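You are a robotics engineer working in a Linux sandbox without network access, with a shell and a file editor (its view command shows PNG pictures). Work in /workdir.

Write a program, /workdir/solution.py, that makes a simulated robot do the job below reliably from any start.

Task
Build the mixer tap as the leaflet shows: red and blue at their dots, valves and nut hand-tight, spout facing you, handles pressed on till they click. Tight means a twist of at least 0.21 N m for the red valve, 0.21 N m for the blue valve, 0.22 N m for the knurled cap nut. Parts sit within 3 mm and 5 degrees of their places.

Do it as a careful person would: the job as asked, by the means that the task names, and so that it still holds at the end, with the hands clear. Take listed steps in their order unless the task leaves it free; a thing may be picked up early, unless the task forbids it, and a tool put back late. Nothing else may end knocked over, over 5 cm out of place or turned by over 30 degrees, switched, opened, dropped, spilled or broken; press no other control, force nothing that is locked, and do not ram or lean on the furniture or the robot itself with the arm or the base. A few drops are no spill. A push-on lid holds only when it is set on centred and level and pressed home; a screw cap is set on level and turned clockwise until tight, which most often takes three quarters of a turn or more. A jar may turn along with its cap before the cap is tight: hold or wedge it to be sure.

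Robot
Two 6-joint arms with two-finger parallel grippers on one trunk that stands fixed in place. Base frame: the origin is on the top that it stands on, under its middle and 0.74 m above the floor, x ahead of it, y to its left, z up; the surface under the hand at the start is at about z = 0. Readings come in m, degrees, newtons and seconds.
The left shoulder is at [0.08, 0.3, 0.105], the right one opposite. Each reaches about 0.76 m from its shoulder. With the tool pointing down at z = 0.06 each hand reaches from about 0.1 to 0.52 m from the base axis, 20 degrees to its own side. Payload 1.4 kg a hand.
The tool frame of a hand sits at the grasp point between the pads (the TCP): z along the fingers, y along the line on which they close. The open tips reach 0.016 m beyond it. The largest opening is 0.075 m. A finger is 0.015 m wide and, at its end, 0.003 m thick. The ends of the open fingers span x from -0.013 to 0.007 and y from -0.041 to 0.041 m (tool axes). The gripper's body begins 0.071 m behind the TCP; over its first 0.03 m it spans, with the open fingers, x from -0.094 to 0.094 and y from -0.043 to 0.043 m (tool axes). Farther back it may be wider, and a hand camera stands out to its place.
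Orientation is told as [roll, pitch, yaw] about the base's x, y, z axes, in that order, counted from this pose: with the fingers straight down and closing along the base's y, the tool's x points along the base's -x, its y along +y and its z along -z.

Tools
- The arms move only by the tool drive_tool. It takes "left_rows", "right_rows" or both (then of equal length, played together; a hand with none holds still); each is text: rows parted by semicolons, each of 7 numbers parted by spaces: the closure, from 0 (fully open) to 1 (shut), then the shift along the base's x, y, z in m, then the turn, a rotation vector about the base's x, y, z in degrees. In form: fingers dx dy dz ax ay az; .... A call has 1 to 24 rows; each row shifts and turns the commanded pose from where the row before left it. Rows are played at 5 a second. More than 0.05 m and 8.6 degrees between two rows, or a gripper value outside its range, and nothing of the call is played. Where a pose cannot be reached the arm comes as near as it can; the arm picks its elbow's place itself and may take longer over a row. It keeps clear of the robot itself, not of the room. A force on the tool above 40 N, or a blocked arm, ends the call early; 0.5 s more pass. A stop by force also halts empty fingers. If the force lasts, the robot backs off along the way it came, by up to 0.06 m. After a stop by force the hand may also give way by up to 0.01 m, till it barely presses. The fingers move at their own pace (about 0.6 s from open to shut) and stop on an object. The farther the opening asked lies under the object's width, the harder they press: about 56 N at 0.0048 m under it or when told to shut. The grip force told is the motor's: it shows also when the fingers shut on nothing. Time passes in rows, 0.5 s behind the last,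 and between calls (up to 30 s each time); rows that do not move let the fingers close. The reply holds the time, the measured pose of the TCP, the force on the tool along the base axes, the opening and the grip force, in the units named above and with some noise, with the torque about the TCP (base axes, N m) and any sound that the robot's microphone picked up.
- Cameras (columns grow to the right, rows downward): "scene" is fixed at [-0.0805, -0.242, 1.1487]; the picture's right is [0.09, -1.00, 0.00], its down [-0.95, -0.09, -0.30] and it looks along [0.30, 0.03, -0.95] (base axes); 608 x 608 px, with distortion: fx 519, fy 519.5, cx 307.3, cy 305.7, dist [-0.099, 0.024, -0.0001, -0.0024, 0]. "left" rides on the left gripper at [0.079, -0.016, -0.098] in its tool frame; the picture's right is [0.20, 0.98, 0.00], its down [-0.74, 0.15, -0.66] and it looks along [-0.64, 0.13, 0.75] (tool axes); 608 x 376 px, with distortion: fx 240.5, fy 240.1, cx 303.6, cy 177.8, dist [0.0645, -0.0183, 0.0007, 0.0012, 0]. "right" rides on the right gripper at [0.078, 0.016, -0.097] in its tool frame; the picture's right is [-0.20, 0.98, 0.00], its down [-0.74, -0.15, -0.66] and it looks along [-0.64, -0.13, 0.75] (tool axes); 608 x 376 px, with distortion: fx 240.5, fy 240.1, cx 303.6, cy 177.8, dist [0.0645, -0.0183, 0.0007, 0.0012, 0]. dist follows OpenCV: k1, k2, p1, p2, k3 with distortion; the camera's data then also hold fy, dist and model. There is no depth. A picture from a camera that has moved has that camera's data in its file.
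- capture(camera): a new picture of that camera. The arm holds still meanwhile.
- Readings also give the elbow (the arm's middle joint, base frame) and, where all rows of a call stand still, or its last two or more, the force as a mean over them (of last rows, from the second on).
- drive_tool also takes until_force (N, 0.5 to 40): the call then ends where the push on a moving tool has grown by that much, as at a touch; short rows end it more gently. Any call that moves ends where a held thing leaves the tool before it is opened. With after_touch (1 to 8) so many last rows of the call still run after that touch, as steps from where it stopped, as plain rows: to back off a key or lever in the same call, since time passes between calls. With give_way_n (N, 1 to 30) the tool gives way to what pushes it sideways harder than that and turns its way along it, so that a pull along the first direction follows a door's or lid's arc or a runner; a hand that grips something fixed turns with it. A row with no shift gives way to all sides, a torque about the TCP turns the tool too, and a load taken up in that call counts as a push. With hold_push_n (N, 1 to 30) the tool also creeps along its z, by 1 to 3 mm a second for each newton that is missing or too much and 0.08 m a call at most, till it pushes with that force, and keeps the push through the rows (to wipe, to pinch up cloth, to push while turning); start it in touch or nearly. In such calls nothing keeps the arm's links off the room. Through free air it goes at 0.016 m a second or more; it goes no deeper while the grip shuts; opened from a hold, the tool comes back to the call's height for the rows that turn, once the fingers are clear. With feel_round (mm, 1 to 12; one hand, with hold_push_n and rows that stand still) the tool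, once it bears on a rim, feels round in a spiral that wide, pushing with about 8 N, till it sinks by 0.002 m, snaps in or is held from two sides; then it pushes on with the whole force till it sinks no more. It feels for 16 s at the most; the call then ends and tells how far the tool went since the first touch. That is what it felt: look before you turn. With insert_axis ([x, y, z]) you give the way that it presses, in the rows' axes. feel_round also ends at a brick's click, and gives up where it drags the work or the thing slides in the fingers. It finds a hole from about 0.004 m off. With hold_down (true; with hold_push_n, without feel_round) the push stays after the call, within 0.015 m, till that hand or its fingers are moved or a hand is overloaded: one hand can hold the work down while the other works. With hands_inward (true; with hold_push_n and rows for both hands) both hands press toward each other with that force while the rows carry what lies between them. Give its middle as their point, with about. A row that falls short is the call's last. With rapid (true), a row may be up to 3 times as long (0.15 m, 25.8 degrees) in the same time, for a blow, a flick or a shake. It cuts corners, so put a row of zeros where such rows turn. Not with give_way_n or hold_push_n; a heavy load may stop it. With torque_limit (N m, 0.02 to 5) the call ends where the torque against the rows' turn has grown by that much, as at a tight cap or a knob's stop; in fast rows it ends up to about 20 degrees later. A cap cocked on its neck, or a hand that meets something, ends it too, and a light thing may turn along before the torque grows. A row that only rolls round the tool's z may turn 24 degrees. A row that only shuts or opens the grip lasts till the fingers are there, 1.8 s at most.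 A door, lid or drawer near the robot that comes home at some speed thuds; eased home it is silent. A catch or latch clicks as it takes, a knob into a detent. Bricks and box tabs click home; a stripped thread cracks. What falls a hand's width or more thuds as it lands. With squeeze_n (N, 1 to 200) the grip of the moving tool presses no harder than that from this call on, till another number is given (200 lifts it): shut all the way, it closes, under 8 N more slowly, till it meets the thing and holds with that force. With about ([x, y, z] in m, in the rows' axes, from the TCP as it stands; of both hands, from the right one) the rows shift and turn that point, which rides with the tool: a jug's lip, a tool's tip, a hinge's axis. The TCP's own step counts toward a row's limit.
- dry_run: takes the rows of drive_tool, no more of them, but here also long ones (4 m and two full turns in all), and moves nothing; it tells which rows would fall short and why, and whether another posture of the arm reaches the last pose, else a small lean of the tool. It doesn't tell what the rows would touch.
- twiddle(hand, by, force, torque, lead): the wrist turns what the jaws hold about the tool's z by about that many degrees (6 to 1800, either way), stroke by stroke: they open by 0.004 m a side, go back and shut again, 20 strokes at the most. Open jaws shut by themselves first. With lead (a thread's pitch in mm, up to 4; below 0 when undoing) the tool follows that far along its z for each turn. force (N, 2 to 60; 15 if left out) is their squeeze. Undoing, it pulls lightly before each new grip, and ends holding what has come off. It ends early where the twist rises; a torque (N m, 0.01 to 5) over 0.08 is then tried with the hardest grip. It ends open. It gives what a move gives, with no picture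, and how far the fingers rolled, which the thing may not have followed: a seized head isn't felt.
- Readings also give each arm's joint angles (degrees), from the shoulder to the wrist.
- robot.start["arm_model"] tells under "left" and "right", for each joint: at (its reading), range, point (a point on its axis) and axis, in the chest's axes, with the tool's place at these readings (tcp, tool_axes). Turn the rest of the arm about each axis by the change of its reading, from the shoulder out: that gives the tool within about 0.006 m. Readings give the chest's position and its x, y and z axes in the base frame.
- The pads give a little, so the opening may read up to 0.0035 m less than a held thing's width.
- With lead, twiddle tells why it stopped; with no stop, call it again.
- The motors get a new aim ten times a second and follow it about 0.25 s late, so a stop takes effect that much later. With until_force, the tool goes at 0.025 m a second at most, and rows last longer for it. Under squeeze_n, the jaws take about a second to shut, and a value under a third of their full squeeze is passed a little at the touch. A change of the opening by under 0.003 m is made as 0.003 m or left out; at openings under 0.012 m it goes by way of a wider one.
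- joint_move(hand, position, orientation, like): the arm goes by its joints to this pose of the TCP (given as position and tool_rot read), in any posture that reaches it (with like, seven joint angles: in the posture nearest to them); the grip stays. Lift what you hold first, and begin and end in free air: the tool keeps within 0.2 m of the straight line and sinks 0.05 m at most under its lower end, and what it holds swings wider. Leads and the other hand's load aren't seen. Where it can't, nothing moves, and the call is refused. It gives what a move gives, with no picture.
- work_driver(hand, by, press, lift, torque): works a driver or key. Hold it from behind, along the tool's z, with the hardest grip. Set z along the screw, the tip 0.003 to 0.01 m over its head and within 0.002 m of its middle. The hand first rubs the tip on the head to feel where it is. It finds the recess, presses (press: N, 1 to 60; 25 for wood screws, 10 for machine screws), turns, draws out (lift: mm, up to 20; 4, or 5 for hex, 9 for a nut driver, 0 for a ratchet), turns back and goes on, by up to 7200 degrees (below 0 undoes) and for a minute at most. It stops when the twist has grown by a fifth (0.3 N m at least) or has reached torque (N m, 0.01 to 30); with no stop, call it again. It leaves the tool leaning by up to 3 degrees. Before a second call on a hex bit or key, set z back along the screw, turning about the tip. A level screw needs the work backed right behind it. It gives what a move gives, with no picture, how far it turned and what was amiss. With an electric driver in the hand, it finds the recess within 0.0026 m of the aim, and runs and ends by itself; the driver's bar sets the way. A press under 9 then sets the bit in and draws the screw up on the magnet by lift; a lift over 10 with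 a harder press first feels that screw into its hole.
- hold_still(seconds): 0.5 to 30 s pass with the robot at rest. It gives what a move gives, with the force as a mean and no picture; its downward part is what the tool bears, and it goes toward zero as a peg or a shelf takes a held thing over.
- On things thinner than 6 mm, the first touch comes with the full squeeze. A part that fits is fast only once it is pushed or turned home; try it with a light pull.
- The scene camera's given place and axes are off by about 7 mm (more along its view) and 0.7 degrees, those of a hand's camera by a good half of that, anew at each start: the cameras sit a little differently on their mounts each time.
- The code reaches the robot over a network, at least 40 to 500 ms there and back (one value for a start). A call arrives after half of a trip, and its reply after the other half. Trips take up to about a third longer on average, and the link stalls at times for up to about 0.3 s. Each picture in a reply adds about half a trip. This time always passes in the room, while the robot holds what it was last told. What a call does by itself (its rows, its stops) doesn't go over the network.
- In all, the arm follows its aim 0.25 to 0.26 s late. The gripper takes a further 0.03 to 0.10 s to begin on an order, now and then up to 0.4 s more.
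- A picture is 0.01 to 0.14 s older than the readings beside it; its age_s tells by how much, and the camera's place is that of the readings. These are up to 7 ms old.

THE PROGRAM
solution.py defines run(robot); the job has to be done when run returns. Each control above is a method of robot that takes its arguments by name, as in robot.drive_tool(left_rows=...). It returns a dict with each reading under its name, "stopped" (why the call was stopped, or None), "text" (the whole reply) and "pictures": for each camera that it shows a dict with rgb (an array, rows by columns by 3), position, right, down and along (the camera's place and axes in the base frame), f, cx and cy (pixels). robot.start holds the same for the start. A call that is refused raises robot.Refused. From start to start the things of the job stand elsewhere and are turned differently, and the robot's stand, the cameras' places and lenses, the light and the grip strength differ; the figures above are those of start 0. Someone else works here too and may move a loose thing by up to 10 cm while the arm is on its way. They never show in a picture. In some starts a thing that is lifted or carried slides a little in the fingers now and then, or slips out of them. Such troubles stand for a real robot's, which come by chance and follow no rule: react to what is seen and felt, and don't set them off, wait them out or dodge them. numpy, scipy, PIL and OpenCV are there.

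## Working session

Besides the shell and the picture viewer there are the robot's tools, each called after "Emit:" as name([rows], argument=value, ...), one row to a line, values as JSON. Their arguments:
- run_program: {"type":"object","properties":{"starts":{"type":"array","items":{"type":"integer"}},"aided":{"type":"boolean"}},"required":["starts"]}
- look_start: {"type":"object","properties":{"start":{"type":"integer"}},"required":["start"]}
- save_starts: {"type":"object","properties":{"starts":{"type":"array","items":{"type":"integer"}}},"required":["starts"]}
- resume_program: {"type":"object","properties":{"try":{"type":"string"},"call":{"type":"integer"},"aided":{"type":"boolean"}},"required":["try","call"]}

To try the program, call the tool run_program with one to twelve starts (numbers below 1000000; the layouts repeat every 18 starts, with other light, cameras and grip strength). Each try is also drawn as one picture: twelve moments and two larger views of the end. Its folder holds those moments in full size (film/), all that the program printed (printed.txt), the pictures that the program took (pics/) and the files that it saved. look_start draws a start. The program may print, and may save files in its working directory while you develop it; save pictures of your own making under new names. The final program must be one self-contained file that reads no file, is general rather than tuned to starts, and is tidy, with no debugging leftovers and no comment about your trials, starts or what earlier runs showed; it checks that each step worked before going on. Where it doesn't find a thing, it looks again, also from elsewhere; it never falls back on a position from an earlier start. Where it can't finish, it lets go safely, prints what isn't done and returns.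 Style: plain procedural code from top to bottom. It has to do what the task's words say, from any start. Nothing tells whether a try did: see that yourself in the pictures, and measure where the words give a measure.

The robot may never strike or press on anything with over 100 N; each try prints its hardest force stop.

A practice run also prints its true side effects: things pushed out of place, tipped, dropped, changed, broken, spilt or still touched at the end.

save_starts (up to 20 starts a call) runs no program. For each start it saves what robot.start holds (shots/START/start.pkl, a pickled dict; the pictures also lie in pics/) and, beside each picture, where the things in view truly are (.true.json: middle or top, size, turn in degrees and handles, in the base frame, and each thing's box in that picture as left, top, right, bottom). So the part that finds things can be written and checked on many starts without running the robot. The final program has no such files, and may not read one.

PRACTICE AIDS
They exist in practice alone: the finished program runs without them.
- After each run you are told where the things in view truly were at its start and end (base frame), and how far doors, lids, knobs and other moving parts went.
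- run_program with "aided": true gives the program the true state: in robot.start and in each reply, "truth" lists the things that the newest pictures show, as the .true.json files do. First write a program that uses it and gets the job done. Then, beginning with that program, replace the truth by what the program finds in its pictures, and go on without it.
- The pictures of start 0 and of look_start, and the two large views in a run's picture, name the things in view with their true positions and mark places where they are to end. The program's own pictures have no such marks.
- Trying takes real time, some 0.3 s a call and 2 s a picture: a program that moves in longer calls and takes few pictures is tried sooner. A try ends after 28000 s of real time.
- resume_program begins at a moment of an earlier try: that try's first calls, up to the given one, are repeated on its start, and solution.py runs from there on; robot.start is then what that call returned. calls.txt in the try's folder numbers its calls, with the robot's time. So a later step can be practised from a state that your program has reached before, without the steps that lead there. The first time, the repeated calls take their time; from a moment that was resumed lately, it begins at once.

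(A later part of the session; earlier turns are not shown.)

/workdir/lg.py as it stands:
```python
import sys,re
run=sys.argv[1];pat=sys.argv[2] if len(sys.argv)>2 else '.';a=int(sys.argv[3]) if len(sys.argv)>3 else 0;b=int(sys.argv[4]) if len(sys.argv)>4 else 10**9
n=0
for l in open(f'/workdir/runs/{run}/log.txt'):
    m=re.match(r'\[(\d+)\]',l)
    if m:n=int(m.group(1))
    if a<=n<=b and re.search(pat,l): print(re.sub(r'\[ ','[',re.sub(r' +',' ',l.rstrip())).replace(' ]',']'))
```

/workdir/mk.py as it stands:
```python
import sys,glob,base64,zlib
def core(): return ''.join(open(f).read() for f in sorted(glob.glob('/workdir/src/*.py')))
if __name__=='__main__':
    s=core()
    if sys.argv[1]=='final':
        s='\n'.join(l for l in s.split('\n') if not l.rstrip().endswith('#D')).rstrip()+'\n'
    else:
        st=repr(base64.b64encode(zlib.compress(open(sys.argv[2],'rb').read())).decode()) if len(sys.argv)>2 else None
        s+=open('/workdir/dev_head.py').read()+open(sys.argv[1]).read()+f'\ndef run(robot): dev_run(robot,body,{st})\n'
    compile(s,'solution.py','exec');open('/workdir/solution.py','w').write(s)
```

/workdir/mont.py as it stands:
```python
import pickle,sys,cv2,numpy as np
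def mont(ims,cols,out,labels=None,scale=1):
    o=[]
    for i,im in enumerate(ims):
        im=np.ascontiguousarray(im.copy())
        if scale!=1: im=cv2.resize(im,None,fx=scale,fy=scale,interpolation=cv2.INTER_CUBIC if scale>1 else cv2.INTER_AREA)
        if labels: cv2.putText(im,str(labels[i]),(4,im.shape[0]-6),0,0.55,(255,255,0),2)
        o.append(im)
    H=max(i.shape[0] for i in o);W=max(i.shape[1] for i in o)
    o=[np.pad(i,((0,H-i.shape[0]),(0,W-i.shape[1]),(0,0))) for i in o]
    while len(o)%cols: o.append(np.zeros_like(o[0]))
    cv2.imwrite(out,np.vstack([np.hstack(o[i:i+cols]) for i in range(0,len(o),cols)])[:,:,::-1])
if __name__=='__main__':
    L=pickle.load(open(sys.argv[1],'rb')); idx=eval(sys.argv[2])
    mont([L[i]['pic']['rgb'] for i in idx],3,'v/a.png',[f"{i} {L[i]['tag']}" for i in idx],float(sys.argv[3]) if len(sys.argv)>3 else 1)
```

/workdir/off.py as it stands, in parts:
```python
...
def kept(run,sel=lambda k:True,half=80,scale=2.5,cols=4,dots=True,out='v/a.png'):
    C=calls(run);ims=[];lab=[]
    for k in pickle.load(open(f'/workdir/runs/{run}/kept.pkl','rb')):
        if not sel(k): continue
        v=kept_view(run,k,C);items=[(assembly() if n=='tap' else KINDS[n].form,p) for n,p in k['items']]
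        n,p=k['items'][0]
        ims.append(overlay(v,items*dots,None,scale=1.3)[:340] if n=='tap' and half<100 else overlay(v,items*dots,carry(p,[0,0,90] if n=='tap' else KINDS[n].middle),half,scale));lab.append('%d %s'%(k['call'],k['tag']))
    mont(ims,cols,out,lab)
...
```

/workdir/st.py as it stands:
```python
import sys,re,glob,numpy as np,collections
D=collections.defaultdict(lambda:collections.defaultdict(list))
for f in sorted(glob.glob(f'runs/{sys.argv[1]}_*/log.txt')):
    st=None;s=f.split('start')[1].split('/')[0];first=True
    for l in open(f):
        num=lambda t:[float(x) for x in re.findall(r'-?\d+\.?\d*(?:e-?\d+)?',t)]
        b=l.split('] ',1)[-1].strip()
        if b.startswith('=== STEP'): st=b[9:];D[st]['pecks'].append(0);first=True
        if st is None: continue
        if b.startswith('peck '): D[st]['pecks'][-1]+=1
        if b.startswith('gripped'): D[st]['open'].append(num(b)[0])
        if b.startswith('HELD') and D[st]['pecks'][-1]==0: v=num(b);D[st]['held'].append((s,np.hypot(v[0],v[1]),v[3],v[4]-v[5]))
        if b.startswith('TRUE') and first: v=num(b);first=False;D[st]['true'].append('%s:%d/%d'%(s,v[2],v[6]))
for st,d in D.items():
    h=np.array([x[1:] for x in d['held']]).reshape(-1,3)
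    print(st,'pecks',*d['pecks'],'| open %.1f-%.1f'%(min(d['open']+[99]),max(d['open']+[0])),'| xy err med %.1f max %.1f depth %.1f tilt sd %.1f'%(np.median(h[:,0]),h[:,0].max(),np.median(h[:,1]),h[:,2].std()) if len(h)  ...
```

Emit:
run_program(starts=[19,25,32,33,34,35,38,39], aided=true)

```text
start 19: the program ran to its end; ended at 2362 s after 1373 calls; force stops 0; side effects: none; picture: runs/027_start19/film.png
truly, at the start (base frame, m): black sealing washer middle [0.201, 0.002, 0.021], turned -89.0 degrees; valve shroud middle [0.447, -0.485, 0.023], turned -67.0 degrees; small white ring middle [0.336, 0.005, 0.02], turned -89.0 degrees; large white ring middle [0.401, 0.007, 0.02], turned -89.0 degrees; black sealing washer middle [0.203, -0.062, 0.021], turned -89.0 degrees; valve shroud middle [0.113, -0.45, 0.023], turned 116.0 degrees; small white ring middle [0.338, -0.059, 0.02], turned -89.0 degrees; large white ring middle [0.403, -0.057, 0.02], turned -89.0 degrees; swivel spout middle [0.442, -0.274, 0.023], turned 69.0 degrees; red valve middle [0.15, -0.027, 0.016], turned -147.0 degrees; red-capped handle middle [0.234, -0.242, 0.014], turned -84.0 degrees; blue valve middle [0.178, -0.112, 0.016], turned -88.0 degrees; blue-capped handle middle [0.351, -0.475, 0.014], turned -10.0 degrees; knurled cap nut middle [0.227, -0.439, 0.011], turned 75.0 degrees; juicer stand middle [0.348, 0.375, 0.058], turned -90.0 degrees; white thrust washer middle [0.478, 0.34, 0.02], turned -90.0 degrees
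truly, at the end (base frame, m): valve shroud middle [0.348, -0.173, 0.086], turned -8.0 degrees; small white ring middle [0.347, -0.326, 0.112], turned -159.0 degrees; large white ring middle [0.349, -0.25, 0.116], turned -130.0 degrees; valve shroud middle [0.348, -0.326, 0.086], turned -142.0 degrees; large white ring middle [0.348, -0.25, 0.065], turned -138.0 degrees; swivel spout middle [0.293, -0.25, 0.103], turned -91.0 degrees; red-capped handle middle [0.348, -0.174, 0.128], turned -89.0 degrees; blue-capped handle middle [0.348, -0.326, 0.128], turned 2.0 degrees; knurled cap nut middle [0.348, -0.25, 0.129], turned 109.0 degrees; juicer stand middle [0.348, 0.375, 0.058], turned -90.0 degrees; white thrust washer middle [0.478, 0.34, 0.02], turned -90.0 degrees; orange sealing ring middle [0.478, 0.415, 0.02], turned -90.0 degrees; blue draining board middle [0.478, 0.3, 0.014], turned -90.0 degrees; steel strainer middle [0.238, 0.535, 0.031], turned -90.0 degrees; crank middle [0.478, 0.229, 0.039], turned -90.0 degrees; clear juice cup middle [0.368, 0.185, 0.026], turned -90.0 degrees
Trouble: the red valve slipped out of the fingers
Trouble: the hand met something
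Trouble: the small ring can't be taken where it is
Trouble: the small ring can't be taken where it is
Trouble: the small ring can't be taken where it is
Trouble: the small ring can't be taken where it is
Trouble: the small ring can't be taken where it is
Trouble: the small ring can't be taken where it is
Trouble: the small ring can't be taken where it is
Trouble: the small ring can't be taken where it is
all done
calls 1373 real 3028 cpu 289

start 25: the program ran to its end; ended at 1333 s after 956 calls; force stops 0; side effects: none; picture: runs/027_start25/film.png
truly, at the start (base frame, m): black sealing washer middle [0.222, 0.101, 0.021], turned -94.0 degrees; valve shroud middle [0.523, -0.432, 0.023], turned 132.0 degrees; small white ring middle [0.356, 0.091, 0.02], turned -94.0 degrees; large white ring middle [0.421, 0.086, 0.02], turned -94.0 degrees; black sealing washer middle [0.217, 0.037, 0.021], turned -94.0 degrees; valve shroud middle [0.201, -0.251, 0.023], turned 112.0 degrees; small white ring middle [0.352, 0.027, 0.02], turned -94.0 degrees; large white ring middle [0.416, 0.022, 0.02], turned -94.0 degrees; swivel spout middle [0.435, -0.228, 0.045], turned 176.0 degrees; red valve middle [0.28, 0.146, 0.016], turned 179.0 degrees; red-capped handle middle [0.413, -0.376, 0.014], turned 52.0 degrees; blue valve middle [0.292, 0.062, 0.025], turned -27.0 degrees; blue-capped handle middle [0.253, -0.445, 0.014], turned -106.0 degrees; clear juice cup middle [0.368, 0.285, 0.026], turned -90.0 degrees; crank middle [0.478, 0.329, 0.039], turned -90.0 degrees; grey spout rest middle [0.436, -0.218, 0.023], turned -94.0 degrees
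truly, at the end (base frame, m): valve shroud middle [0.349, -0.074, 0.086], turned 173.0 degrees; small white ring middle [0.348, -0.226, 0.112], turned -123.0 degrees; large white ring middle [0.349, -0.15, 0.116], turned -119.0 degrees; valve shroud middle [0.348, -0.226, 0.086], turned 141.0 degrees; small white ring middle [0.347, -0.074, 0.112], turned -73.0 degrees; large white ring middle [0.348, -0.15, 0.065], turned -96.0 degrees; swivel spout middle [0.294, -0.151, 0.103], turned -90.0 degrees; red-capped handle middle [0.348, -0.074, 0.128], turned 90.0 degrees; blue-capped handle middle [0.348, -0.226, 0.128], turned -1.0 degrees; knurled cap nut middle [0.348, -0.15, 0.129], turned 128.0 degrees; juicer stand middle [0.348, 0.475, 0.058], turned -90.0 degrees; clear juice cup middle [0.368, 0.285, 0.026], turned -90.0 degrees; brown auger middle [0.253, 0.29, 0.048], turned -90.0 degrees; crank middle [0.478, 0.329, 0.039], turned -90.0 degrees; white thrust washer middle [0.478, 0.44, 0.02], turned -90.0 degrees; blue draining board middle [0.478, 0.4, 0.014], turned -90.0 degrees
all done
calls 956 real 1977 cpu 107

start 32: the program ran to its end; ended at 1565 s after 1039 calls; force stops 0; side effects: none; picture: runs/027_start32/film.png
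truly, at the start (base frame, m): black sealing washer middle [0.258, 0.072, 0.021], turned -90.0 degrees; valve shroud middle [0.267, -0.28, 0.023], turned -128.0 degrees; small white ring middle [0.393, 0.072, 0.02], turned -90.0 degrees; large white ring middle [0.458, 0.072, 0.02], turned -90.0 degrees; black sealing washer middle [0.258, 0.008, 0.021], turned -90.0 degrees; small white ring middle [0.393, 0.008, 0.02], turned -90.0 degrees; large white ring middle [0.458, 0.008, 0.02], turned -90.0 degrees; swivel spout middle [0.456, -0.21, 0.045], turned -160.0 degrees; red valve middle [0.288, -0.05, 0.016], turned 148.0 degrees; red-capped handle middle [0.438, -0.392, 0.014], turned 141.0 degrees; blue valve middle [0.346, -0.04, 0.015], turned 94.0 degrees; blue-capped handle middle [0.271, -0.438, 0.014], turned -2.0 degrees; knurled cap nut middle [0.307, -0.352, 0.011], turned -73.0 degrees; crank middle [0.478, 0.279, 0.039], turned -90.0 degrees; clear juice cup middle [0.368, 0.235, 0.026], turned -90.0 degrees; blue draining board middle [0.478, 0.35, 0.014], turned -90.0 degrees
truly, at the end (base frame, m): valve shroud middle [0.348, -0.124, 0.086], turned -106.0 degrees; small white ring middle [0.348, -0.276, 0.112], turned -117.0 degrees; large white ring middle [0.349, -0.2, 0.116], turned -117.0 degrees; valve shroud middle [0.349, -0.276, 0.086], turned 125.0 degrees; small white ring middle [0.348, -0.124, 0.112], turned -121.0 degrees; large white ring middle [0.348, -0.2, 0.065], turned -130.0 degrees; swivel spout middle [0.294, -0.201, 0.103], turned -89.0 degrees; red-capped handle middle [0.348, -0.124, 0.128], turned 90.0 degrees; blue-capped handle middle [0.348, -0.276, 0.128], turned 2.0 degrees; knurled cap nut middle [0.348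, -0.2, 0.129], turned -1.0 degrees; juicer stand middle [0.348, 0.425, 0.058], turned -90.0 degrees; clear juice cup middle [0.368, 0.235, 0.026], turned -90.0 degrees; white thrust washer middle [0.478, 0.39, 0.02], turned -90.0 degrees; crank middle [0.478, 0.279, 0.039], turned -90.0 degrees; brown auger middle [0.253, 0.24, 0.048], turned -90.0 degrees; blue draining board middle [0.478, 0.35, 0.014], turned -90.0 degrees
Trouble: the hand met something
Trouble: the arm was stopped on its way
Trouble: the shroud is no longer where it was
Trouble: the arm was stopped on its way
Trouble: the arm was stopped on its way
all done
calls 1039 real 2187 cpu 135

start 33: the program ran to its end; ended at 1204 s after 910 calls; force stops 0; side effects: none; picture: runs/027_start33/film.png
truly, at the start (base frame, m): black sealing washer middle [0.185, -0.154, 0.021], turned -73.0 degrees; valve shroud middle [0.403, -0.561, 0.023], turned 138.0 degrees; small white ring middle [0.315, -0.113, 0.02], turned -71.0 degrees; large white ring middle [0.376, -0.094, 0.02], turned -73.0 degrees; black sealing washer middle [0.205, -0.215, 0.021], turned -73.0 degrees; valve shroud middle [0.229, -0.625, 0.023], turned 164.0 degrees; small white ring middle [0.333, -0.175, 0.02], turned -73.0 degrees; large white ring middle [0.395, -0.155, 0.02], turned -73.0 degrees; swivel spout middle [0.43, -0.386, 0.045], turned -170.0 degrees; red valve middle [0.296, -0.139, 0.025], turned 14.0 degrees; red-capped handle middle [0.26, -0.456, 0.014], turned 12.0 degrees; blue valve middle [0.255, -0.259, 0.016], turned 47.0 degrees; blue-capped handle middle [0.152, -0.451, 0.014], turned -118.0 degrees; knurled cap nut middle [0.123, -0.546, 0.011], turned 106.0 degrees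; juicer stand middle [0.348, 0.275, 0.058], turned -90.0 degrees; orange sealing ring middle [0.478, 0.315, 0.02], turned -90.0 degrees
truly, at the end (base frame, m): valve shroud middle [0.348, -0.274, 0.086], turned 177.0 degrees; small white ring middle [0.348, -0.426, 0.112], turned -131.0 degrees; large white ring middle [0.348, -0.351, 0.065], turned -131.0 degrees; valve shroud middle [0.348, -0.425, 0.086], turned -157.0 degrees; small white ring middle [0.348, -0.274, 0.112], turned -113.0 degrees; large white ring middle [0.349, -0.35, 0.116], turned -102.0 degrees; swivel spout middle [0.294, -0.35, 0.103], turned -90.0 degrees; red-capped handle middle [0.348, -0.274, 0.128], turned -1.0 degrees; blue-capped handle middle [0.348, -0.426, 0.128], turned -92.0 degrees; knurled cap nut middle [0.348, -0.35, 0.129], turned 158.0 degrees; juicer stand middle [0.348, 0.275, 0.058], turned -90.0 degrees; steel strainer middle [0.238, 0.435, 0.031], turned -90.0 degrees; orange sealing ring middle [0.478, 0.315, 0.02], turned -90.0 degrees; grey parts board middle [0.29, -0.155, 0.011], turned -73.0 degrees; green wiper cage middle [0.248, 0.54, 0.026], turned -90.0 degrees; white thrust washer middle [0.478, 0.24, 0.02], turned -90.0 degrees
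Trouble: the hand met something
Trouble: the hand met something
all done
calls 910 real 1715 cpu 112

start 34: the program ran to its end; ended at 1482 s after 1208 calls; force stops 0; side effects: none; picture: runs/027_start34/film.png
truly, at the start (base frame, m): black sealing washer middle [0.258, 0.172, 0.021], turned -90.0 degrees; valve shroud middle [0.416, -0.229, 0.023], turned -66.0 degrees; small white ring middle [0.393, 0.172, 0.02], turned -90.0 degrees; large white ring middle [0.458, 0.172, 0.02], turned -90.0 degrees; black sealing washer middle [0.258, 0.108, 0.021], turned -90.0 degrees; valve shroud middle [0.475, -0.39, 0.023], turned 63.0 degrees; small white ring middle [0.393, 0.108, 0.02], turned -90.0 degrees; large white ring middle [0.458, 0.108, 0.02], turned -90.0 degrees; swivel spout middle [0.48, -0.084, 0.045], turned -179.0 degrees; red valve middle [0.325, 0.172, 0.041], turned -90.0 degrees; red-capped handle middle [0.262, -0.261, 0.014], turned -113.0 degrees; blue valve middle [0.364, 0.052, 0.015], turned 44.0 degrees; blue-capped handle middle [0.355, -0.334, 0.014], turned -152.0 degrees; knurled cap nut middle [0.164, -0.288, 0.011], turned 148.0 degrees; clear juice cup middle [0.368, 0.335, 0.026], turned -90.0 degrees; green pulp cup middle [0.368, 0.248, 0.026], turned -90.0 degrees
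truly, at the end (base frame, m): valve shroud middle [0.348, -0.024, 0.086], turned -35.0 degrees; small white ring middle [0.348, -0.176, 0.112], turned 177.0 degrees; large white ring middle [0.349, -0.1, 0.116], turned -126.0 degrees; valve shroud middle [0.348, -0.175, 0.086], turned 83.0 degrees; small white ring middle [0.348, -0.024, 0.112], turned -102.0 degrees; large white ring middle [0.348, -0.1, 0.065], turned -101.0 degrees; swivel spout middle [0.293, -0.1, 0.103], turned -91.0 degrees; red-capped handle middle [0.348, -0.024, 0.128], turned -90.0 degrees; blue-capped handle middle [0.348, -0.176, 0.128], turned 179.0 degrees; knurled cap nut middle [0.348, -0.1, 0.129], turned -168.0 degrees; clear juice cup middle [0.368, 0.335, 0.026], turned -90.0 degrees; brown auger middle [0.253, 0.34, 0.048], turned -90.0 degrees; crank middle [0.478, 0.379, 0.039], turned -90.0 degrees; green pulp cup middle [0.368, 0.248, 0.026], turned -90.0 degrees; juicer stand middle [0.348, 0.525, 0.058], turned -90.0 degrees; pip sieve middle [0.253, 0.248, 0.009], turned -90.0 degrees
Trouble: the small ring did not go into its place
Trouble: the small ring can't be brought to its place as it is held
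all done
calls 1208 real 2200 cpu 122

start 35: the program ran to its end; ended at 1475 s after 1002 calls; force stops 0; side effects: none; picture: runs/027_start35/film.png
truly, at the start (base frame, m): black sealing washer middle [0.205, 0.0, 0.021], turned -87.0 degrees; valve shroud middle [0.532, -0.514, 0.023], turned 10.0 degrees; small white ring middle [0.34, 0.007, 0.02], turned -87.0 degrees; large white ring middle [0.405, 0.011, 0.02], turned -87.0 degrees; black sealing washer middle [0.208, -0.064, 0.021], turned -87.0 degrees; valve shroud middle [0.336, -0.477, 0.023], turned -78.0 degrees; small white ring middle [0.343, -0.057, 0.02], turned -87.0 degrees; large white ring middle [0.408, -0.053, 0.02], turned -87.0 degrees; swivel spout middle [0.462, -0.347, 0.045], turned -178.0 degrees; red valve middle [0.272, 0.003, 0.041], turned -87.0 degrees; red-capped handle middle [0.234, -0.413, 0.014], turned -39.0 degrees; blue valve middle [0.353, -0.104, 0.017], turned 144.0 degrees; blue-capped handle middle [0.196, -0.557, 0.014], turned -44.0 degrees; knurled cap nut middle [0.28, -0.33, 0.011], turned -52.0 degrees; juicer stand middle [0.348, 0.375, 0.058], turned -90.0 degrees; white thrust washer middle [0.478, 0.34, 0.02], turned -90.0 degrees
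truly, at the end (base frame, m): valve shroud middle [0.348, -0.326, 0.086], turned 31.0 degrees; large white ring middle [0.349, -0.25, 0.116], turned -121.0 degrees; valve shroud middle [0.349, -0.174, 0.086], turned -27.0 degrees; small white ring middle [0.348, -0.326, 0.112], turned -161.0 degrees; swivel spout middle [0.294, -0.25, 0.103], turned -91.0 degrees; red-capped handle middle [0.348, -0.174, 0.128], turned 4.0 degrees; blue-capped handle middle [0.348, -0.326, 0.128], turned 3.0 degrees; knurled cap nut middle [0.348, -0.25, 0.129], turned -59.0 degrees; juicer stand middle [0.348, 0.375, 0.058], turned -90.0 degrees; white thrust washer middle [0.478, 0.34, 0.02], turned -90.0 degrees; orange sealing ring middle [0.478, 0.415, 0.02], turned -90.0 degrees; blue draining board middle [0.478, 0.3, 0.014], turned -90.0 degrees; steel strainer middle [0.238, 0.535, 0.031], turned -90.0 degrees; crank middle [0.478, 0.229, 0.039], turned -90.0 degrees; clear juice cup middle [0.368, 0.185, 0.026], turned -90.0 degrees; brown auger middle [0.253, 0.19, 0.048], turned -90.0 degrees
Trouble: the blue handle can't be brought to its place as it is held
all done
calls 1002 real 2024 cpu 132

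start 38: the program ran to its end; ended at 1526 s after 943 calls; force stops 0; side effects: none; picture: runs/027_start38/film.png
truly, at the start (base frame, m): black sealing washer middle [0.264, 0.015, 0.021], turned -90.0 degrees; valve shroud middle [0.27, -0.444, 0.023], turned 35.0 degrees; small white ring middle [0.399, 0.015, 0.02], turned -90.0 degrees; large white ring middle [0.464, 0.015, 0.02], turned -90.0 degrees; black sealing washer middle [0.264, -0.049, 0.021], turned -90.0 degrees; valve shroud middle [0.427, -0.479, 0.023], turned 150.0 degrees; small white ring middle [0.399, -0.049, 0.02], turned -90.0 degrees; large white ring middle [0.464, -0.049, 0.02], turned -90.0 degrees; swivel spout middle [0.459, -0.318, 0.045], turned 167.0 degrees; red valve middle [0.345, -0.021, 0.026], turned 138.0 degrees; red-capped handle middle [0.182, -0.413, 0.014], turned 89.0 degrees; blue valve middle [0.274, -0.098, 0.016], turned -76.0 degrees; blue-capped handle middle [0.347, -0.552, 0.014], turned 76.0 degrees; knurled cap nut middle [0.087, -0.434, 0.011], turned 7.0 degrees; juicer stand middle [0.348, 0.375, 0.058], turned -90.0 degrees; white thrust washer middle [0.478, 0.34, 0.02], turned -90.0 degrees
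truly, at the end (base frame, m): valve shroud middle [0.348, -0.326, 0.086], turned 55.0 degrees; large white ring middle [0.349, -0.25, 0.116], turned -123.0 degrees; valve shroud middle [0.347, -0.174, 0.086], turned -161.0 degrees; small white ring middle [0.348, -0.327, 0.112], turned -102.0 degrees; large white ring middle [0.348, -0.25, 0.065], turned -110.0 degrees; swivel spout middle [0.293, -0.25, 0.103], turned -91.0 degrees; red-capped handle middle [0.348, -0.174, 0.128], turned -178.0 degrees; blue-capped handle middle [0.348, -0.326, 0.128], turned -178.0 degrees; knurled cap nut middle [0.348, -0.25, 0.129], turned 102.0 degrees; juicer stand middle [0.348, 0.375, 0.058], turned -90.0 degrees; white thrust washer middle [0.478, 0.34, 0.02], turned -90.0 degrees; orange sealing ring middle [0.478, 0.415, 0.02], turned -90.0 degrees; blue draining board middle [0.478, 0.3, 0.014], turned -90.0 degrees; crank middle [0.478, 0.229, 0.039], turned -90.0 degrees; steel strainer middle [0.238, 0.535, 0.031], turned -90.0 degrees; clear juice cup middle [0.368, 0.185, 0.026], turned -90.0 degrees
Trouble: the hand met something
Trouble: the arm was stopped on its way
Trouble: the hand met something
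Trouble: the arm was stopped on its way
Trouble: the arm was stopped on its way
Trouble: the arm was stopped on its way
Trouble: the arm was stopped on its way
Trouble: the arm was stopped on its way
all done
calls 943 real 2185 cpu 129

start 39: the program ran to its end; ended at 1182 s after 914 calls; force stops 0; side effects: none; picture: runs/027_start39/film.png
truly, at the start (base frame, m): black sealing washer middle [0.242, 0.116, 0.021], turned -91.0 degrees; valve shroud middle [0.316, -0.382, 0.023], turned 13.0 degrees; small white ring middle [0.377, 0.114, 0.02], turned -91.0 degrees; large white ring middle [0.442, 0.113, 0.02], turned -91.0 degrees; black sealing washer middle [0.241, 0.052, 0.021], turned -91.0 degrees; valve shroud middle [0.18, -0.416, 0.023], turned 66.0 degrees; small white ring middle [0.376, 0.05, 0.02], turned -91.0 degrees; large white ring middle [0.441, 0.049, 0.02], turned -91.0 degrees; swivel spout middle [0.448, -0.2, 0.045], turned -176.0 degrees; red valve middle [0.309, 0.115, 0.041], turned -91.0 degrees; red-capped handle middle [0.235, -0.188, 0.014], turned 89.0 degrees; blue valve middle [0.429, -0.025, 0.016], turned -161.0 degrees; blue-capped handle middle [0.452, -0.427, 0.014], turned 50.0 degrees; knurled cap nut middle [0.211, -0.35, 0.011], turned 90.0 degrees; clear juice cup middle [0.368, 0.285, 0.026], turned -90.0 degrees; crank middle [0.478, 0.329, 0.039], turned -90.0 degrees
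truly, at the end (base frame, m): valve shroud middle [0.349, -0.074, 0.086], turned 73.0 degrees; small white ring middle [0.347, -0.226, 0.115], turned -117.0 degrees; large white ring middle [0.348, -0.15, 0.116], turned -117.0 degrees; valve shroud middle [0.348, -0.225, 0.088], turned 145.0 degrees; small white ring middle [0.348, -0.074, 0.112], turned -74.0 degrees; large white ring middle [0.348, -0.15, 0.065], turned -101.0 degrees; swivel spout middle [0.294, -0.15, 0.103], turned -91.0 degrees; red-capped handle middle [0.348, -0.074, 0.128], turned 1.0 degrees; blue-capped handle middle [0.348, -0.226, 0.131], turned 96.0 degrees; knurled cap nut middle [0.348, -0.15, 0.129], turned 156.0 degrees; juicer stand middle [0.348, 0.475, 0.058], turned -90.0 degrees; clear juice cup middle [0.368, 0.285, 0.026], turned -90.0 degrees; brown auger middle [0.253, 0.29, 0.048], turned -90.0 degrees; crank middle [0.478, 0.329, 0.039], turned -90.0 degrees; white thrust washer middle [0.478, 0.44, 0.02], turned -90.0 degrees; blue draining board middle [0.478, 0.4, 0.014], turned -90.0 degrees
all done
calls 914 real 1743 cpu 117
```

```bash
cd /workdir; python st.py 027; python lg.py 027_start39 'STEP|fitted|TRUE|stroke |twists|pinch|inserted|press' | awk '/STEP 1 /,/STEP 2 /;/STEP 3 /,/STEP 4 /;/STEP 5 /,/STEP 6 /;/STEP 7 /,/STEP 8 /;/STEP 13 /,0' | cut -c1-200; cat runs/027_start39/printed.txt | tail -5; ls runs/027_start39
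```

```text
0 washer pecks 1 3 1 1 1 1 2 1 | open 32.6-33.7 | xy err med 0.7 max 2.7 depth 0.5 tilt sd 0.7 | 19:84/0 25:84/0 32:84/0 33:84/0 34:84/0 35:84/0 38:84/0 39:84/0
1 washer pecks 3 2 1 1 1 1 1 1 | open 32.7-33.7 | xy err med 1.0 max 2.2 depth 0.8 tilt sd 2.6 | 19:84/0 25:84/0 32:84/0 33:84/0 34:84/0 35:84/0 38:84/0 39:85/18
2 red valve pecks 1 1 1 2 1 1 1 1 | open 28.8-29.7 | xy err med 1.0 max 2.0 depth 0.1 tilt sd 1.2 | 19:105/0 25:105/0 32:105/0 33:105/0 34:105/0 35:105/0 38:105/0 39:105/0
3 blue valve pecks 1 1 2 1 1 1 1 1 | open 28.8-30.0 | xy err med 0.9 max 2.0 depth 0.7 tilt sd 0.8 | 19:105/0 25:105/0 32:105/0 33:105/0 34:105/0 35:105/0 38:105/0 39:105/0
4 shroud pecks 1 2 1 1 8 1 1 1 | open 41.6-42.9 | xy err med 0.7 max 1.8 depth -0.6 tilt sd 1.8 | 19:86/0 25:86/0 32:86/0 33:86/0 34:86/0 35:86/0 38:86/0 39:86/0
5 shroud pecks 1 1 3 6 1 4 1 4 | open 41.6-43.3 | xy err med 0.9 max 11.6 depth -0.5 tilt sd 4.9 | 19:86/0 25:86/0 32:86/0 33:86/0 34:86/0 35:86/0 38:86/0 39:91/3
6 small ring pecks 5 2 1 1 5 2 2 1 | open 19.8-21.3 | xy err med 1.5 max 3.2 depth 1.6 tilt sd 7.7 | 19:112/0 25:112/0 32:112/0 33:112/0 34:112/0 35:112/0 38:112/0 39:112/0
7 small ring pecks 1 1 6 1 13 1 1 1 | open 20.0-21.3 | xy err med 1.8 max 4.1 depth 1.6 tilt sd 5.9 | 19:112/0 25:112/0 32:112/0 33:112/0 34:112/0 35:112/0 38:112/0 39:115/0
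8 large ring pecks 1 1 1 1 1 1 1 1 | open 35.7-37.4 | xy err med 0.9 max 1.9 depth 0.9 tilt sd 0.6 | 19:65/0 25:65/0 32:65/0 33:65/0 34:65/0 35:65/0 38:65/0 39:65/0
9 spout pecks 1 1 1 1 1 1 1 1 | open 34.5-35.4 | xy err med 2.1 max 5.2 depth 0.6 tilt sd 0.8 | 19:102/2 25:102/2 32:102/2 33:102/2 34:102/2 35:102/2 38:102/2 39:102/2
10 large ring pecks 1 1 3 1 1 1 1 1 | open 35.4-37.1 | xy err med 1.2 max 2.3 depth 1.2 tilt sd 0.3 | 19:117/2 25:117/2 32:117/2 33:117/2 34:117/2 35:117/2 38:117/2 39:117/2
11 nut pecks 1 2 1 1 1 4 1 1 | open 32.7-34.8 | xy err med 1.2 max 2.1 depth 0.7 tilt sd 0.6 | 19:138/0 25:138/0 32:138/0 33:138/0 34:138/0 35:138/0 38:138/0 39:138/0
12 red handle pecks 1 3 2 1 1 1 1 1 | open 48.8-49.2 | xy err med 1.7 max 3.5 depth 1.9 tilt sd 0.8 | 19:129/0 25:129/0 32:129/0 33:129/0 34:129/0 35:129/0 38:129/0 39:129/0
13 blue handle pecks 1 2 1 1 1 1 3 2 | open 48.8-49.2 | xy err med 1.0 max 2.9 depth 0.9 tilt sd 1.3 | 19:129/0 25:129/0 32:129/0 33:129/0 34:129/0 35:129/0 38:129/0 39:133/0
[116] === STEP 1 washer
[145] inserted [-1.83 -0.16 83.19] 5.46
[148] pinch 1.06 [19.25 6.99 103.43 69.52 84.08 -78.71]
[156] pinched 37.3
[159] fitted washer 0.41 0.54 0.75 [-0.95 1.09 -2.59] tilt 2.68 yaw -0.05
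[159] TRUE [-5. -76. 85.] est-true [4.08 1.2 -3.69] tilt 18 yaw -93.0
[159] === STEP 2 red valve
[257] === STEP 3 blue valve
[287] inserted [1.48 -0.37 74.83] 1.58
[291] fitted blue valve 0.58 0.89 0.87 [-0.96 -0.87 4.99] tilt 0.71 yaw 9.96
[291] TRUE [0. -76. 105.] est-true [-0.58 -0.87 1.18] tilt 0 yaw -172.0
[317] twists 18 0.48
[317] stroke 180.1 False 29.6 [-0.05, -0.41, 0.31] [-0.34 -7.71 106.51]
[346] twists 22 0.49
[346] stroke 61.8 False 0.0 [0.02, 0.06, 0.05] [14.64 9.53 107.76]
[365] twists [0.0, 0.2, 0.23, 0.28, 0.56, 0.33, 0.45, 0.35, 0.34, 0.52, 0.49]
[365] stroke 26.48 True 29.1 [-0.24, 0.18, 0.49] [0.52 -0.08 106.63]
[367] === STEP 4 shroud
[398] === STEP 5 shroud
[457] inserted [-0.36 0.96 67.18] 0.92
[461] fitted shroud 0.58 0.79 0.95 [0.35 1.22 3.71] tilt 0.74 yaw 80.26
[461] TRUE [0. -75. 91.] est-true [0.43 -0.07 -1.49] tilt 3 yaw 145.0
[461] === STEP 6 small ring
[493] === STEP 7 small ring
[522] inserted [-0.62 -0.04 118.72] 0.6
[526] fitted small ring 0.63 0.82 0.76 [1.04 0.03 1.91] tilt 0.94 yaw -29.91
[526] TRUE [-1. -76. 115.] est-true [2.03 0.06 -1.59] tilt 0 yaw -117.0
[526] === STEP 8 large ring
[857] === STEP 13 blue handle
[895] inserted [1.07 -0.24 117.81] 0.87
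[898] fitted blue handle 0.45 0.75 1.0 [-1.01 -0.05 3.92] tilt 0.21 yaw 95.29
[898] TRUE [0. -76. 133.] est-true [-0.97 -0.08 -1.38] tilt 0 yaw 96.0
[903] press [1.74 0.05 148.26] [0.8, 0.0, 5.8] []
[904] press [1.71 0.09 147.84] [0.0, 0.5, 9.0] []
[905] press [1.83 0.62 147.5] [0.7, -0.6, 12.8] []
[906] press [2.11 0.58 147.09] [-1.3, -0.8, 17.3] []
[907] press [1.62 1.11 146.04] [-1.5, -1.0, 19.5] ['heard: snap']
[912] fitted spout 0.51 0.78 0.6 [0.85 -1.02 0.8] tilt 0.39 yaw 178.05
[912] TRUE [-54. 0. 103.] est-true [0.63 0.88 2.14] tilt 0 yaw -91.0
all done
calls 914 real 1743 cpu 117
calls.pkl
calls.txt
cp_cal.pkl
cp_det.pkl
cp_prep.pkl
cp_s1.pkl
cp_s10.pkl
cp_s11.pkl
cp_s12.pkl
cp_s13.pkl
cp_s14.pkl
cp_s2.pkl
cp_s3.pkl
cp_s4.pkl
cp_s5.pkl
cp_s6.pkl
cp_s7.pkl
cp_s8.pkl
cp_s9.pkl
film
film.png
kept.pkl
log.txt
pics
printed.txt
solution.py
```

```bash
cd /workdir && export OMP_NUM_THREADS=1 && python lg.py 027_start39 '.' 116 160 | cut -c1-170; cat > x.py <<'E'
exec(open('off.py').read())
kept('027_start39',lambda k:130<=k['call']<=160 and k['tag']!='tap' or k['call'] in (148,149,150,151,152),half=60,scale=3.3,cols=4,dots=False)
E
python x.py
```

```text
[116] tap 0.72 169 [-0.28 -0.43 0.28 -0.32 -0.86 -0.14]
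[116] fitted washer 0.75 0.87 1.0 [-0.22 0.87 -0.89] tilt 2.03 yaw -0.17
[116] TRUE [0. 76. 84.] est-true [-0.23 0.96 -0.99] tilt 0 yaw -94.0
[116] checkpoint s1
[116] === STEP 1 washer
[116] take washer lean 10 cost 2.51 (2.5, 34, 3.5) 5.5 [59.51 30.6 86.09 58.19 94.09 51.25]
[120] inspect washer 0.87 0.87 0.91 0.89 [0.48 -0.49 -0.17 -0.96 -0.03 0.66]
[121] settle [-0.56 0.24 -0.57] [2.2, 4.3, 0.7]
[122] inspect washer 0.88 0.88 0.96 0.87 [-0.84 -1.23 0.08 0.87 0.3 1.04]
[123] settle [-0.38 -0.1 0.2] [-1.3, -1.2, -0.2]
[124] settle [-0.26 0.41 1.6] [1.1, 2.4, 0.8]
[125] settle [-0.45 -0.11 0.11] [0.3, 0.0, 0.3]
[126] gripped 32.9 7.1 [0.9 0.04 11.68]
[128] hold washer 0.83 0.94 0 [0.08 -2.33 -0.08 0.6 -0.18 0.1] 32.9
[130] tap 0.89 359 [0.03 0.07 -0.03 0.36 0.1 -0.23]
[130] hold washer 0.82 0.98 0 [0.06 0.54 -0.06 -0.05 -0.01 0.03] 32.9
[130] HELD est-true [1.33 -0.47 -1.5] along ray 2.0 tilt 0.1 true 2
[131] settle [-1.21 -0.3 -3.02] [-0.9, 0.4, -0.6]
[132] settle [-0.67 0.18 -1.7] [-0.7, -0.3, -0.8]
[133] tap 0.88 326 [-0.1 0.23 -0.06 0.03 0.55 0.03]
[133] hold washer 0.59 0.7 0 [0.15 -0.98 -0.14 -0.03 -0.05 0.1] 32.9
[133] HELD est-true [1.76 -0.3 -1.52] along ray 2.3 tilt 0.9 true 2
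[134] settle [0.74 -0.24 2.75] [-2.6, 0.0, -1.1]
[135] settle [1.03 0.12 0.52] [-0.3, -0.6, -0.5]
[136] settle [1.15 -0.05 0.52] [1.1, 0.7, 0.8]
[137] settle [-0.53 -0.09 0.61] [1.5, 0.1, 0.3]
[137] peck 0.0 0.0 [-0.53 -0.09 3.6]
[138] lower 3.0 2.81 [0.4, 0.7, 1.0]
[139] lower 6.0 4.91 [-0.5, 0.2, 1.1]
[140] lower 9.0 6.41 [-0.4, 0.8, 3.9]
[141] lower 11.59 6.5 [1.4, 0.4, 4.2]
[141] pecked [-1.69 0.11 -2.9] inside -2.1
[142] lower 1.5 0.1 [0.8, 0.1, 6.7]
[143] lower 2.91 0.1 [1.5, 0.0, 7.6]
[144] lower 4.31 0.17 [1.6, 0.5, 8.5]
[145] tap 0.83 288 [-0.03 0.39 0.05 0.07 0.76 -0.57]
[145] hold washer 0.75 0.87 0 [0.11 -5.09 -0.09 -0.22 -0.06 -0.7] 32.8
[145] HELD est-true [0.94 -0.2 -1.32] along ray 1.6 tilt 5.5 true 6
[145] inserted [-1.83 -0.16 83.19] 5.46
[148] pinch 1.06 [19.25 6.99 103.43 69.52 84.08 -78.71]
[151] tap 0.84 316 [0.46 -0.32 0.23 0.5 1.13 -0.4]
[152] settle [-1.03 -0.36 0.84] [1.5, 0.6, 1.5]
[153] settle [-0.93 -0.26 0.64] [0.0, -0.6, -0.6]
[154] settle [0.65 0.56 0.17] [-0.9, -0.9, 0.7]
[155] settle [0.54 0.38 0.27] [0.3, -0.3, 0.7]
[156] pinched 37.3
[159] tap 0.83 319 [0.18 -0.27 0.1 0.27 0.77 -0.09]
[159] fitted washer 0.41 0.54 0.75 [-0.95 1.09 -2.59] tilt 2.68 yaw -0.05
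[159] TRUE [-5. -76. 85.] est-true [4.08 1.2 -3.69] tilt 18 yaw -93.0
[159] checkpoint s2
[159] === STEP 2 red valve
[159] take red valve lean 20 cost 1.54 (26, 30, 5) 5.5 [58.5 38.67 70.96 49.48 88.68 0.58]
```

View /workdir/v/a.png

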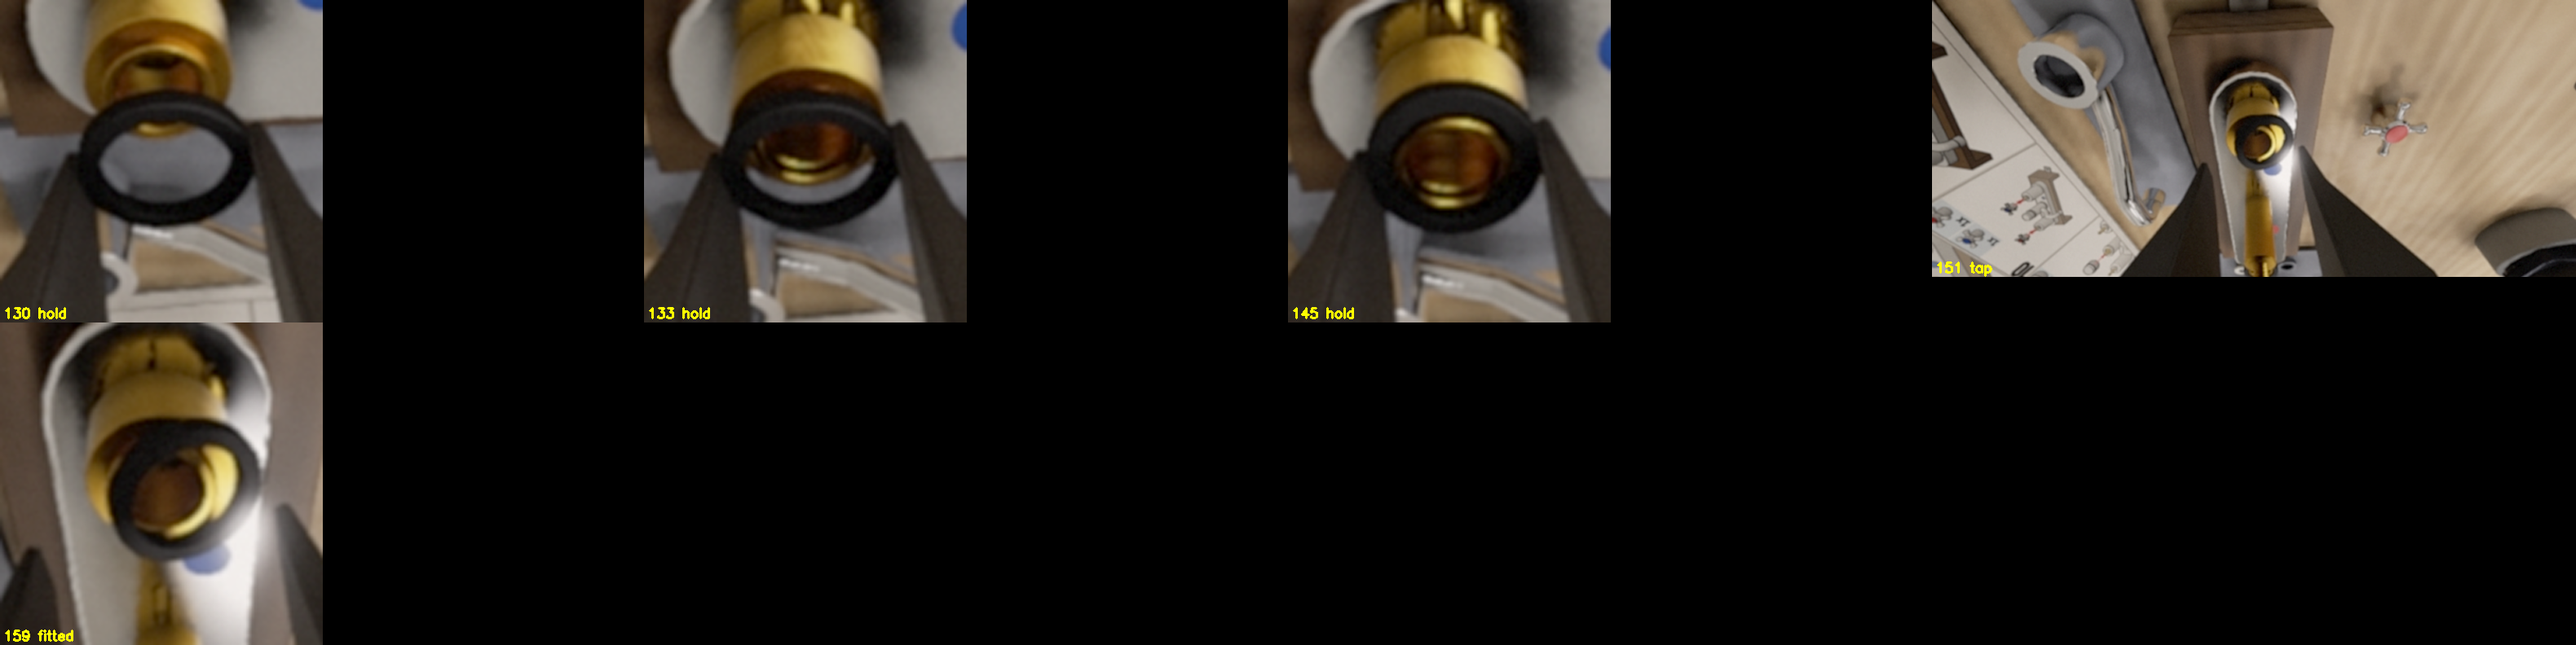

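```bash
cd /workdir && for s in 32 33 38; do echo "## $s"; python lg.py 027_start$s '.' | grep -B7 -A1 TROUBLE | cut -c1-190 | grep -v "HELD\|\] tap"; done | head -150
```

```text
## 32
[410] === STEP 5 shroud
[410] take shroud lean 20 cost 1.72 (30, 44, 9) 5.5 [-55. -40.62 151.06 55.46 106.01 40.94]
[413] inspect shroud 0.52 0.52 0.58 1.0 [-0.06 -0.52 -0.01 -0.05 -2.39 -1.34]
[414] settle [-0.54 -0.69 2.17] [0.3, -0.4, -0.5]
[415] inspect shroud 0.54 0.54 0.65 1.0 [-0.1 -0.43 -0.33 0.15 -1.12 0.2]
[416] stopped None ["right hand out of reach, approached as far as the arm can: row 1 (row 1: the arm would meet the robot's body; short by 0.009 m and 0.0 degrees)"]
[416] settle [-0.73 0.41 18.98] [0.7, 1.2, -0.1]
[417] TROUBLE the hand met something
[418] take shroud lean 20 cost 1.85 (30, 44, 9) 5.5 [-68.53 -37.99 150.33 56.88 74.02 -58.67]
[420] stopped None ["right hand out of reach, approached as far as the arm can: row 6 (row 6: the arm would meet the robot's body; short by 0.002 m and 6.0 degrees)"]
[421] stopped None ["right hand out of reach, approached as far as the arm can: row 1 (row 1: the arm would meet the robot's body; short by 0.002 m and 6.0 degrees)"]
[421] TROUBLE the arm was stopped on its way
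[421] take shroud lean 20 cost 1.98 (30, 44, 9) 5.5 [-55.31 -36.9 149.81 58.06 109.48 61.49]
[424] inspect shroud 0.02 0.07 0.1 1.0 [0. 0.01 0.03 4.54 3.87 -1.34]
[424] TROUBLE the shroud is no longer where it was
[456] slab (8, 215) 0.77 [0. 0. 0. 202. 38. 0.]
[456] slab (135, 62.5) 0.89 [0. 0. 0. 8. 242. 0.]
[456] slab (100, 35) 0.65 [0. 0. 108. 104. 0. 0.]
[456] found shroud 0.48 [0.12 -0.04 0.01 -285.91 -283.85 -0.04]
[456] take shroud lean 30 cost 2.71 (30, 44, 9) 5.5 [-81.24 -38.06 152.66 38.6 105.78 23.13]
[458] stopped None ["right hand out of reach, approached as far as the arm can: row 6 (row 6: the arm would meet the robot's body; short by 0.007 m and 6.0 degrees)"]
[459] stopped None ["right hand out of reach, approached as far as the arm can: row 1 (row 1: the arm would meet the robot's body; short by 0.007 m and 6.0 degrees)"]
[459] TROUBLE the arm was stopped on its way
[459] take shroud lean 35 cost 3.51 (30, 44, 9) 5.5 [-71.42 -34.7 151.87 42.76 121.39 50.92]
[461] stopped None ["right hand out of reach, approached as far as the arm can: row 1 (row 1: the arm would meet the robot's body; short by 0.004 m and 5.0 degrees)"]
[462] stopped None ["right hand out of reach, approached as far as the arm can: row 1 (row 1: the arm would meet the robot's body; short by 0.004 m and 6.0 degrees)"]
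[462] TROUBLE the arm was stopped on its way
[462] take shroud lean -15 cost 3.74 (30, 44, 9) 5.5 [-59.54 -21.11 147.29 54.42 107.17 -91.77]
## 33
[110] TRUE [0. 76. 84.] est-true [-0.34 0.04 0.97] tilt 0 yaw -123.0
[110] checkpoint s1
[110] === STEP 1 washer
[110] take washer lean 10 cost 1.69 (2.5, 34, 3.5) 5.5 [29.43 -19.34 141.23 49.5 88.41 -2.96]
[113] inspect washer 0.91 0.91 0.93 0.82 [0.02 -0.02 0.13 0.49 1.19 0.82]
[114] stopped None ["right hand out of reach, approached as far as the arm can: row 1 (row 1: the arm would meet the robot's body; short by 0.011 m and 1.0 degrees)"]
[114] settle [1.01 -1.37 22.11] [0.5, 0.3, 1.1]
[115] TROUBLE the hand met something
[115] take washer lean 10 cost 1.7 (2.5, 34, 3.5) 5.5 [31.13 -19.2 140.93 50.15 85.2 -21.12]
[118] inspect washer 0.85 0.85 0.98 0.89 [-0.05 0.06 -0.36 -0.07 -0.24 0.33]
[119] stopped None ["right hand out of reach, approached as far as the arm can: row 2 (row 2: the arm would meet the robot's body; short by 0.009 m and 0.0 degrees)"]
[119] settle [1.4 -0.33 9.46] [-0.4, 0.2, -0.3]
[120] TROUBLE the hand met something
[120] take washer lean 10 cost 1.75 (2.5, 34, 3.5) 5.5 [32.38 -19.28 140.84 51.87 82.34 -39.35]
## 38
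[618] === STEP 11 nut
[618] take nut lean 15 cost 2.77 (10, 35, 5.5) 5.5 [-79.07 -32.77 150.65 50.42 100.32 39.71]
[621] inspect nut 0.7 0.7 0.83 1.0 [-0.08 -0.1 0.01 -0.79 -1.16 0.62]
[622] settle [-0.25 -0.47 1.15] [1.3, 1.0, 0.8]
[623] inspect nut 0.69 0.69 0.83 1.0 [0.01 -0.09 0.12 -0.56 -0.46 -0.01]
[624] stopped None ["right hand out of reach, approached as far as the arm can: row 1 (row 1: the arm would meet the robot's body; short by 0.006 m and 0.0 degrees)"]
[624] settle [0.54 -0.14 14.17] [0.6, -0.8, 1.8]
[625] TROUBLE the hand met something
[625] take nut lean 15 cost 2.63 (10, 35, 5.5) 5.5 [-81.47 -31.65 149.93 52.03 78.68 -50.82]
[627] stopped None ["right hand out of reach, approached as far as the arm can: row 5 (row 5: the arm would meet the robot's body; short by 0.002 m and 6.0 degrees)"]
[628] stopped None ["right hand out of reach, approached as far as the arm can: row 1 (row 1: the arm would meet the robot's body; short by 0.002 m and 6.0 degrees)"]
[628] TROUBLE the arm was stopped on its way
[628] take nut lean 15 cost 2.63 (10, 35, 5.5) 5.5 [-79.76 -30.91 149.55 53.42 103.37 59.06]
[631] inspect nut 0.72 0.72 0.89 1.0 [-0.06 -0.09 -0.06 0.31 1.02 -0.08]
[632] stopped None ["right hand out of reach, approached as far as the arm can: row 2 (row 2: the arm would meet the robot's body; short by 0.007 m and 0.0 degrees)"]
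[632] settle [0.4 -0.35 8.84] [-0.2, -0.7, -0.5]
[633] TROUBLE the hand met something
[633] take nut lean 15 cost 2.86 (10, 35, 5.5) 5.5 [-81.55 -30.07 149.11 55.86 76.1 -71.19]
[635] stopped None ["right hand out of reach, approached as far as the arm can: row 9 (row 9: the arm would meet the robot's body; short by 0.003 m and 5.0 degrees)"]
[636] stopped None ["right hand out of reach, approached as far as the arm can: row 1 (row 1: the arm would meet the robot's body; short by 0.003 m and 6.0 degrees)"]
[636] TROUBLE the arm was stopped on its way
[636] take nut lean 15 cost 2.97 (10, 35, 5.5) 5.5 [-79.53 -29.15 148.66 57.56 105.14 79.91]
[638] stopped None ["right hand out of reach, approached as far as the arm can: row 5 (row 5: the arm would meet the robot's body; short by 0.001 m and 3.0 degrees)"]
[639] stopped None ["right hand out of reach, approached as far as the arm can: row 1 (row 1: the arm would meet the robot's body; short by 0.001 m and 6.0 degrees)"]
[639] TROUBLE the arm was stopped on its way
[639] take nut lean 5 cost 3.26 (10, 35, 5.5) 5.5 [-75.32 -22.2 145.65 51.73 88.18 -25.46]
[641] stopped None ["right hand out of reach, approached as far as the arm can: row 6 (row 6: the arm would meet the robot's body; short by 0.001 m and 6.0 degrees)"]
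[642] stopped None ["right hand out of reach, approached as far as the arm can: row 1 (row 1: the arm would meet the robot's body; short by 0.001 m and 6.0 degrees)"]
[642] TROUBLE the arm was stopped on its way
[642] take nut lean 10 cost 3.3 (10, 35, 5.5) 5.5 [-75.01 -28.17 148.31 58.75 80.37 -85.15]
[644] stopped None ["right hand out of reach, approached as far as the arm can: row 1 (row 1: the arm would meet the robot's body; short by 0.002 m and 6.0 degrees)"]
[645] stopped None ["right hand out of reach, approached as far as the arm can: row 1 (row 1: the arm would meet the robot's body; short by 0.003 m and 6.0 degrees)"]
[645] TROUBLE the arm was stopped on its way
[645] take nut lean 5 cost 3.37 (10, 35, 5.5) 5.5 [-83.87 -21.75 145.38 51.22 91.72 15.84]
--
[802] fitted spout 0.56 0.8 0.72 [-0.45 -1.07 5.4] tilt 0.64 yaw 177.55
[802] TRUE [-54. 2. 103.] est-true [-0.71 -0.48 6.63] tilt 0 yaw -93.0
[802] checkpoint s12
[802] === STEP 12 red handle
[802] take red handle lean 20 cost 1.81 (21, 50, 6) 5.5 [-47.54 -29.12 147.08 47.97 76. -44.66]
[804] stopped None ["right hand out of reach, approached as far as the arm can: row 13 (row 13: the arm would meet the robot's body; short by 0.011 m and 6.0 degrees)"]
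[805] stopped None ["right hand out of reach, approached as far as the arm can: row 1 (row 1: the arm would meet the robot's body; short by 0.012 m and 6.0 degrees)"]
[805] TROUBLE the arm was stopped on its way
[805] take red handle lean 20 cost 1.88 (21, 50, 6) 5.5 [-37.98 -28.08 146.5 49.29 106.17 51.43]
```

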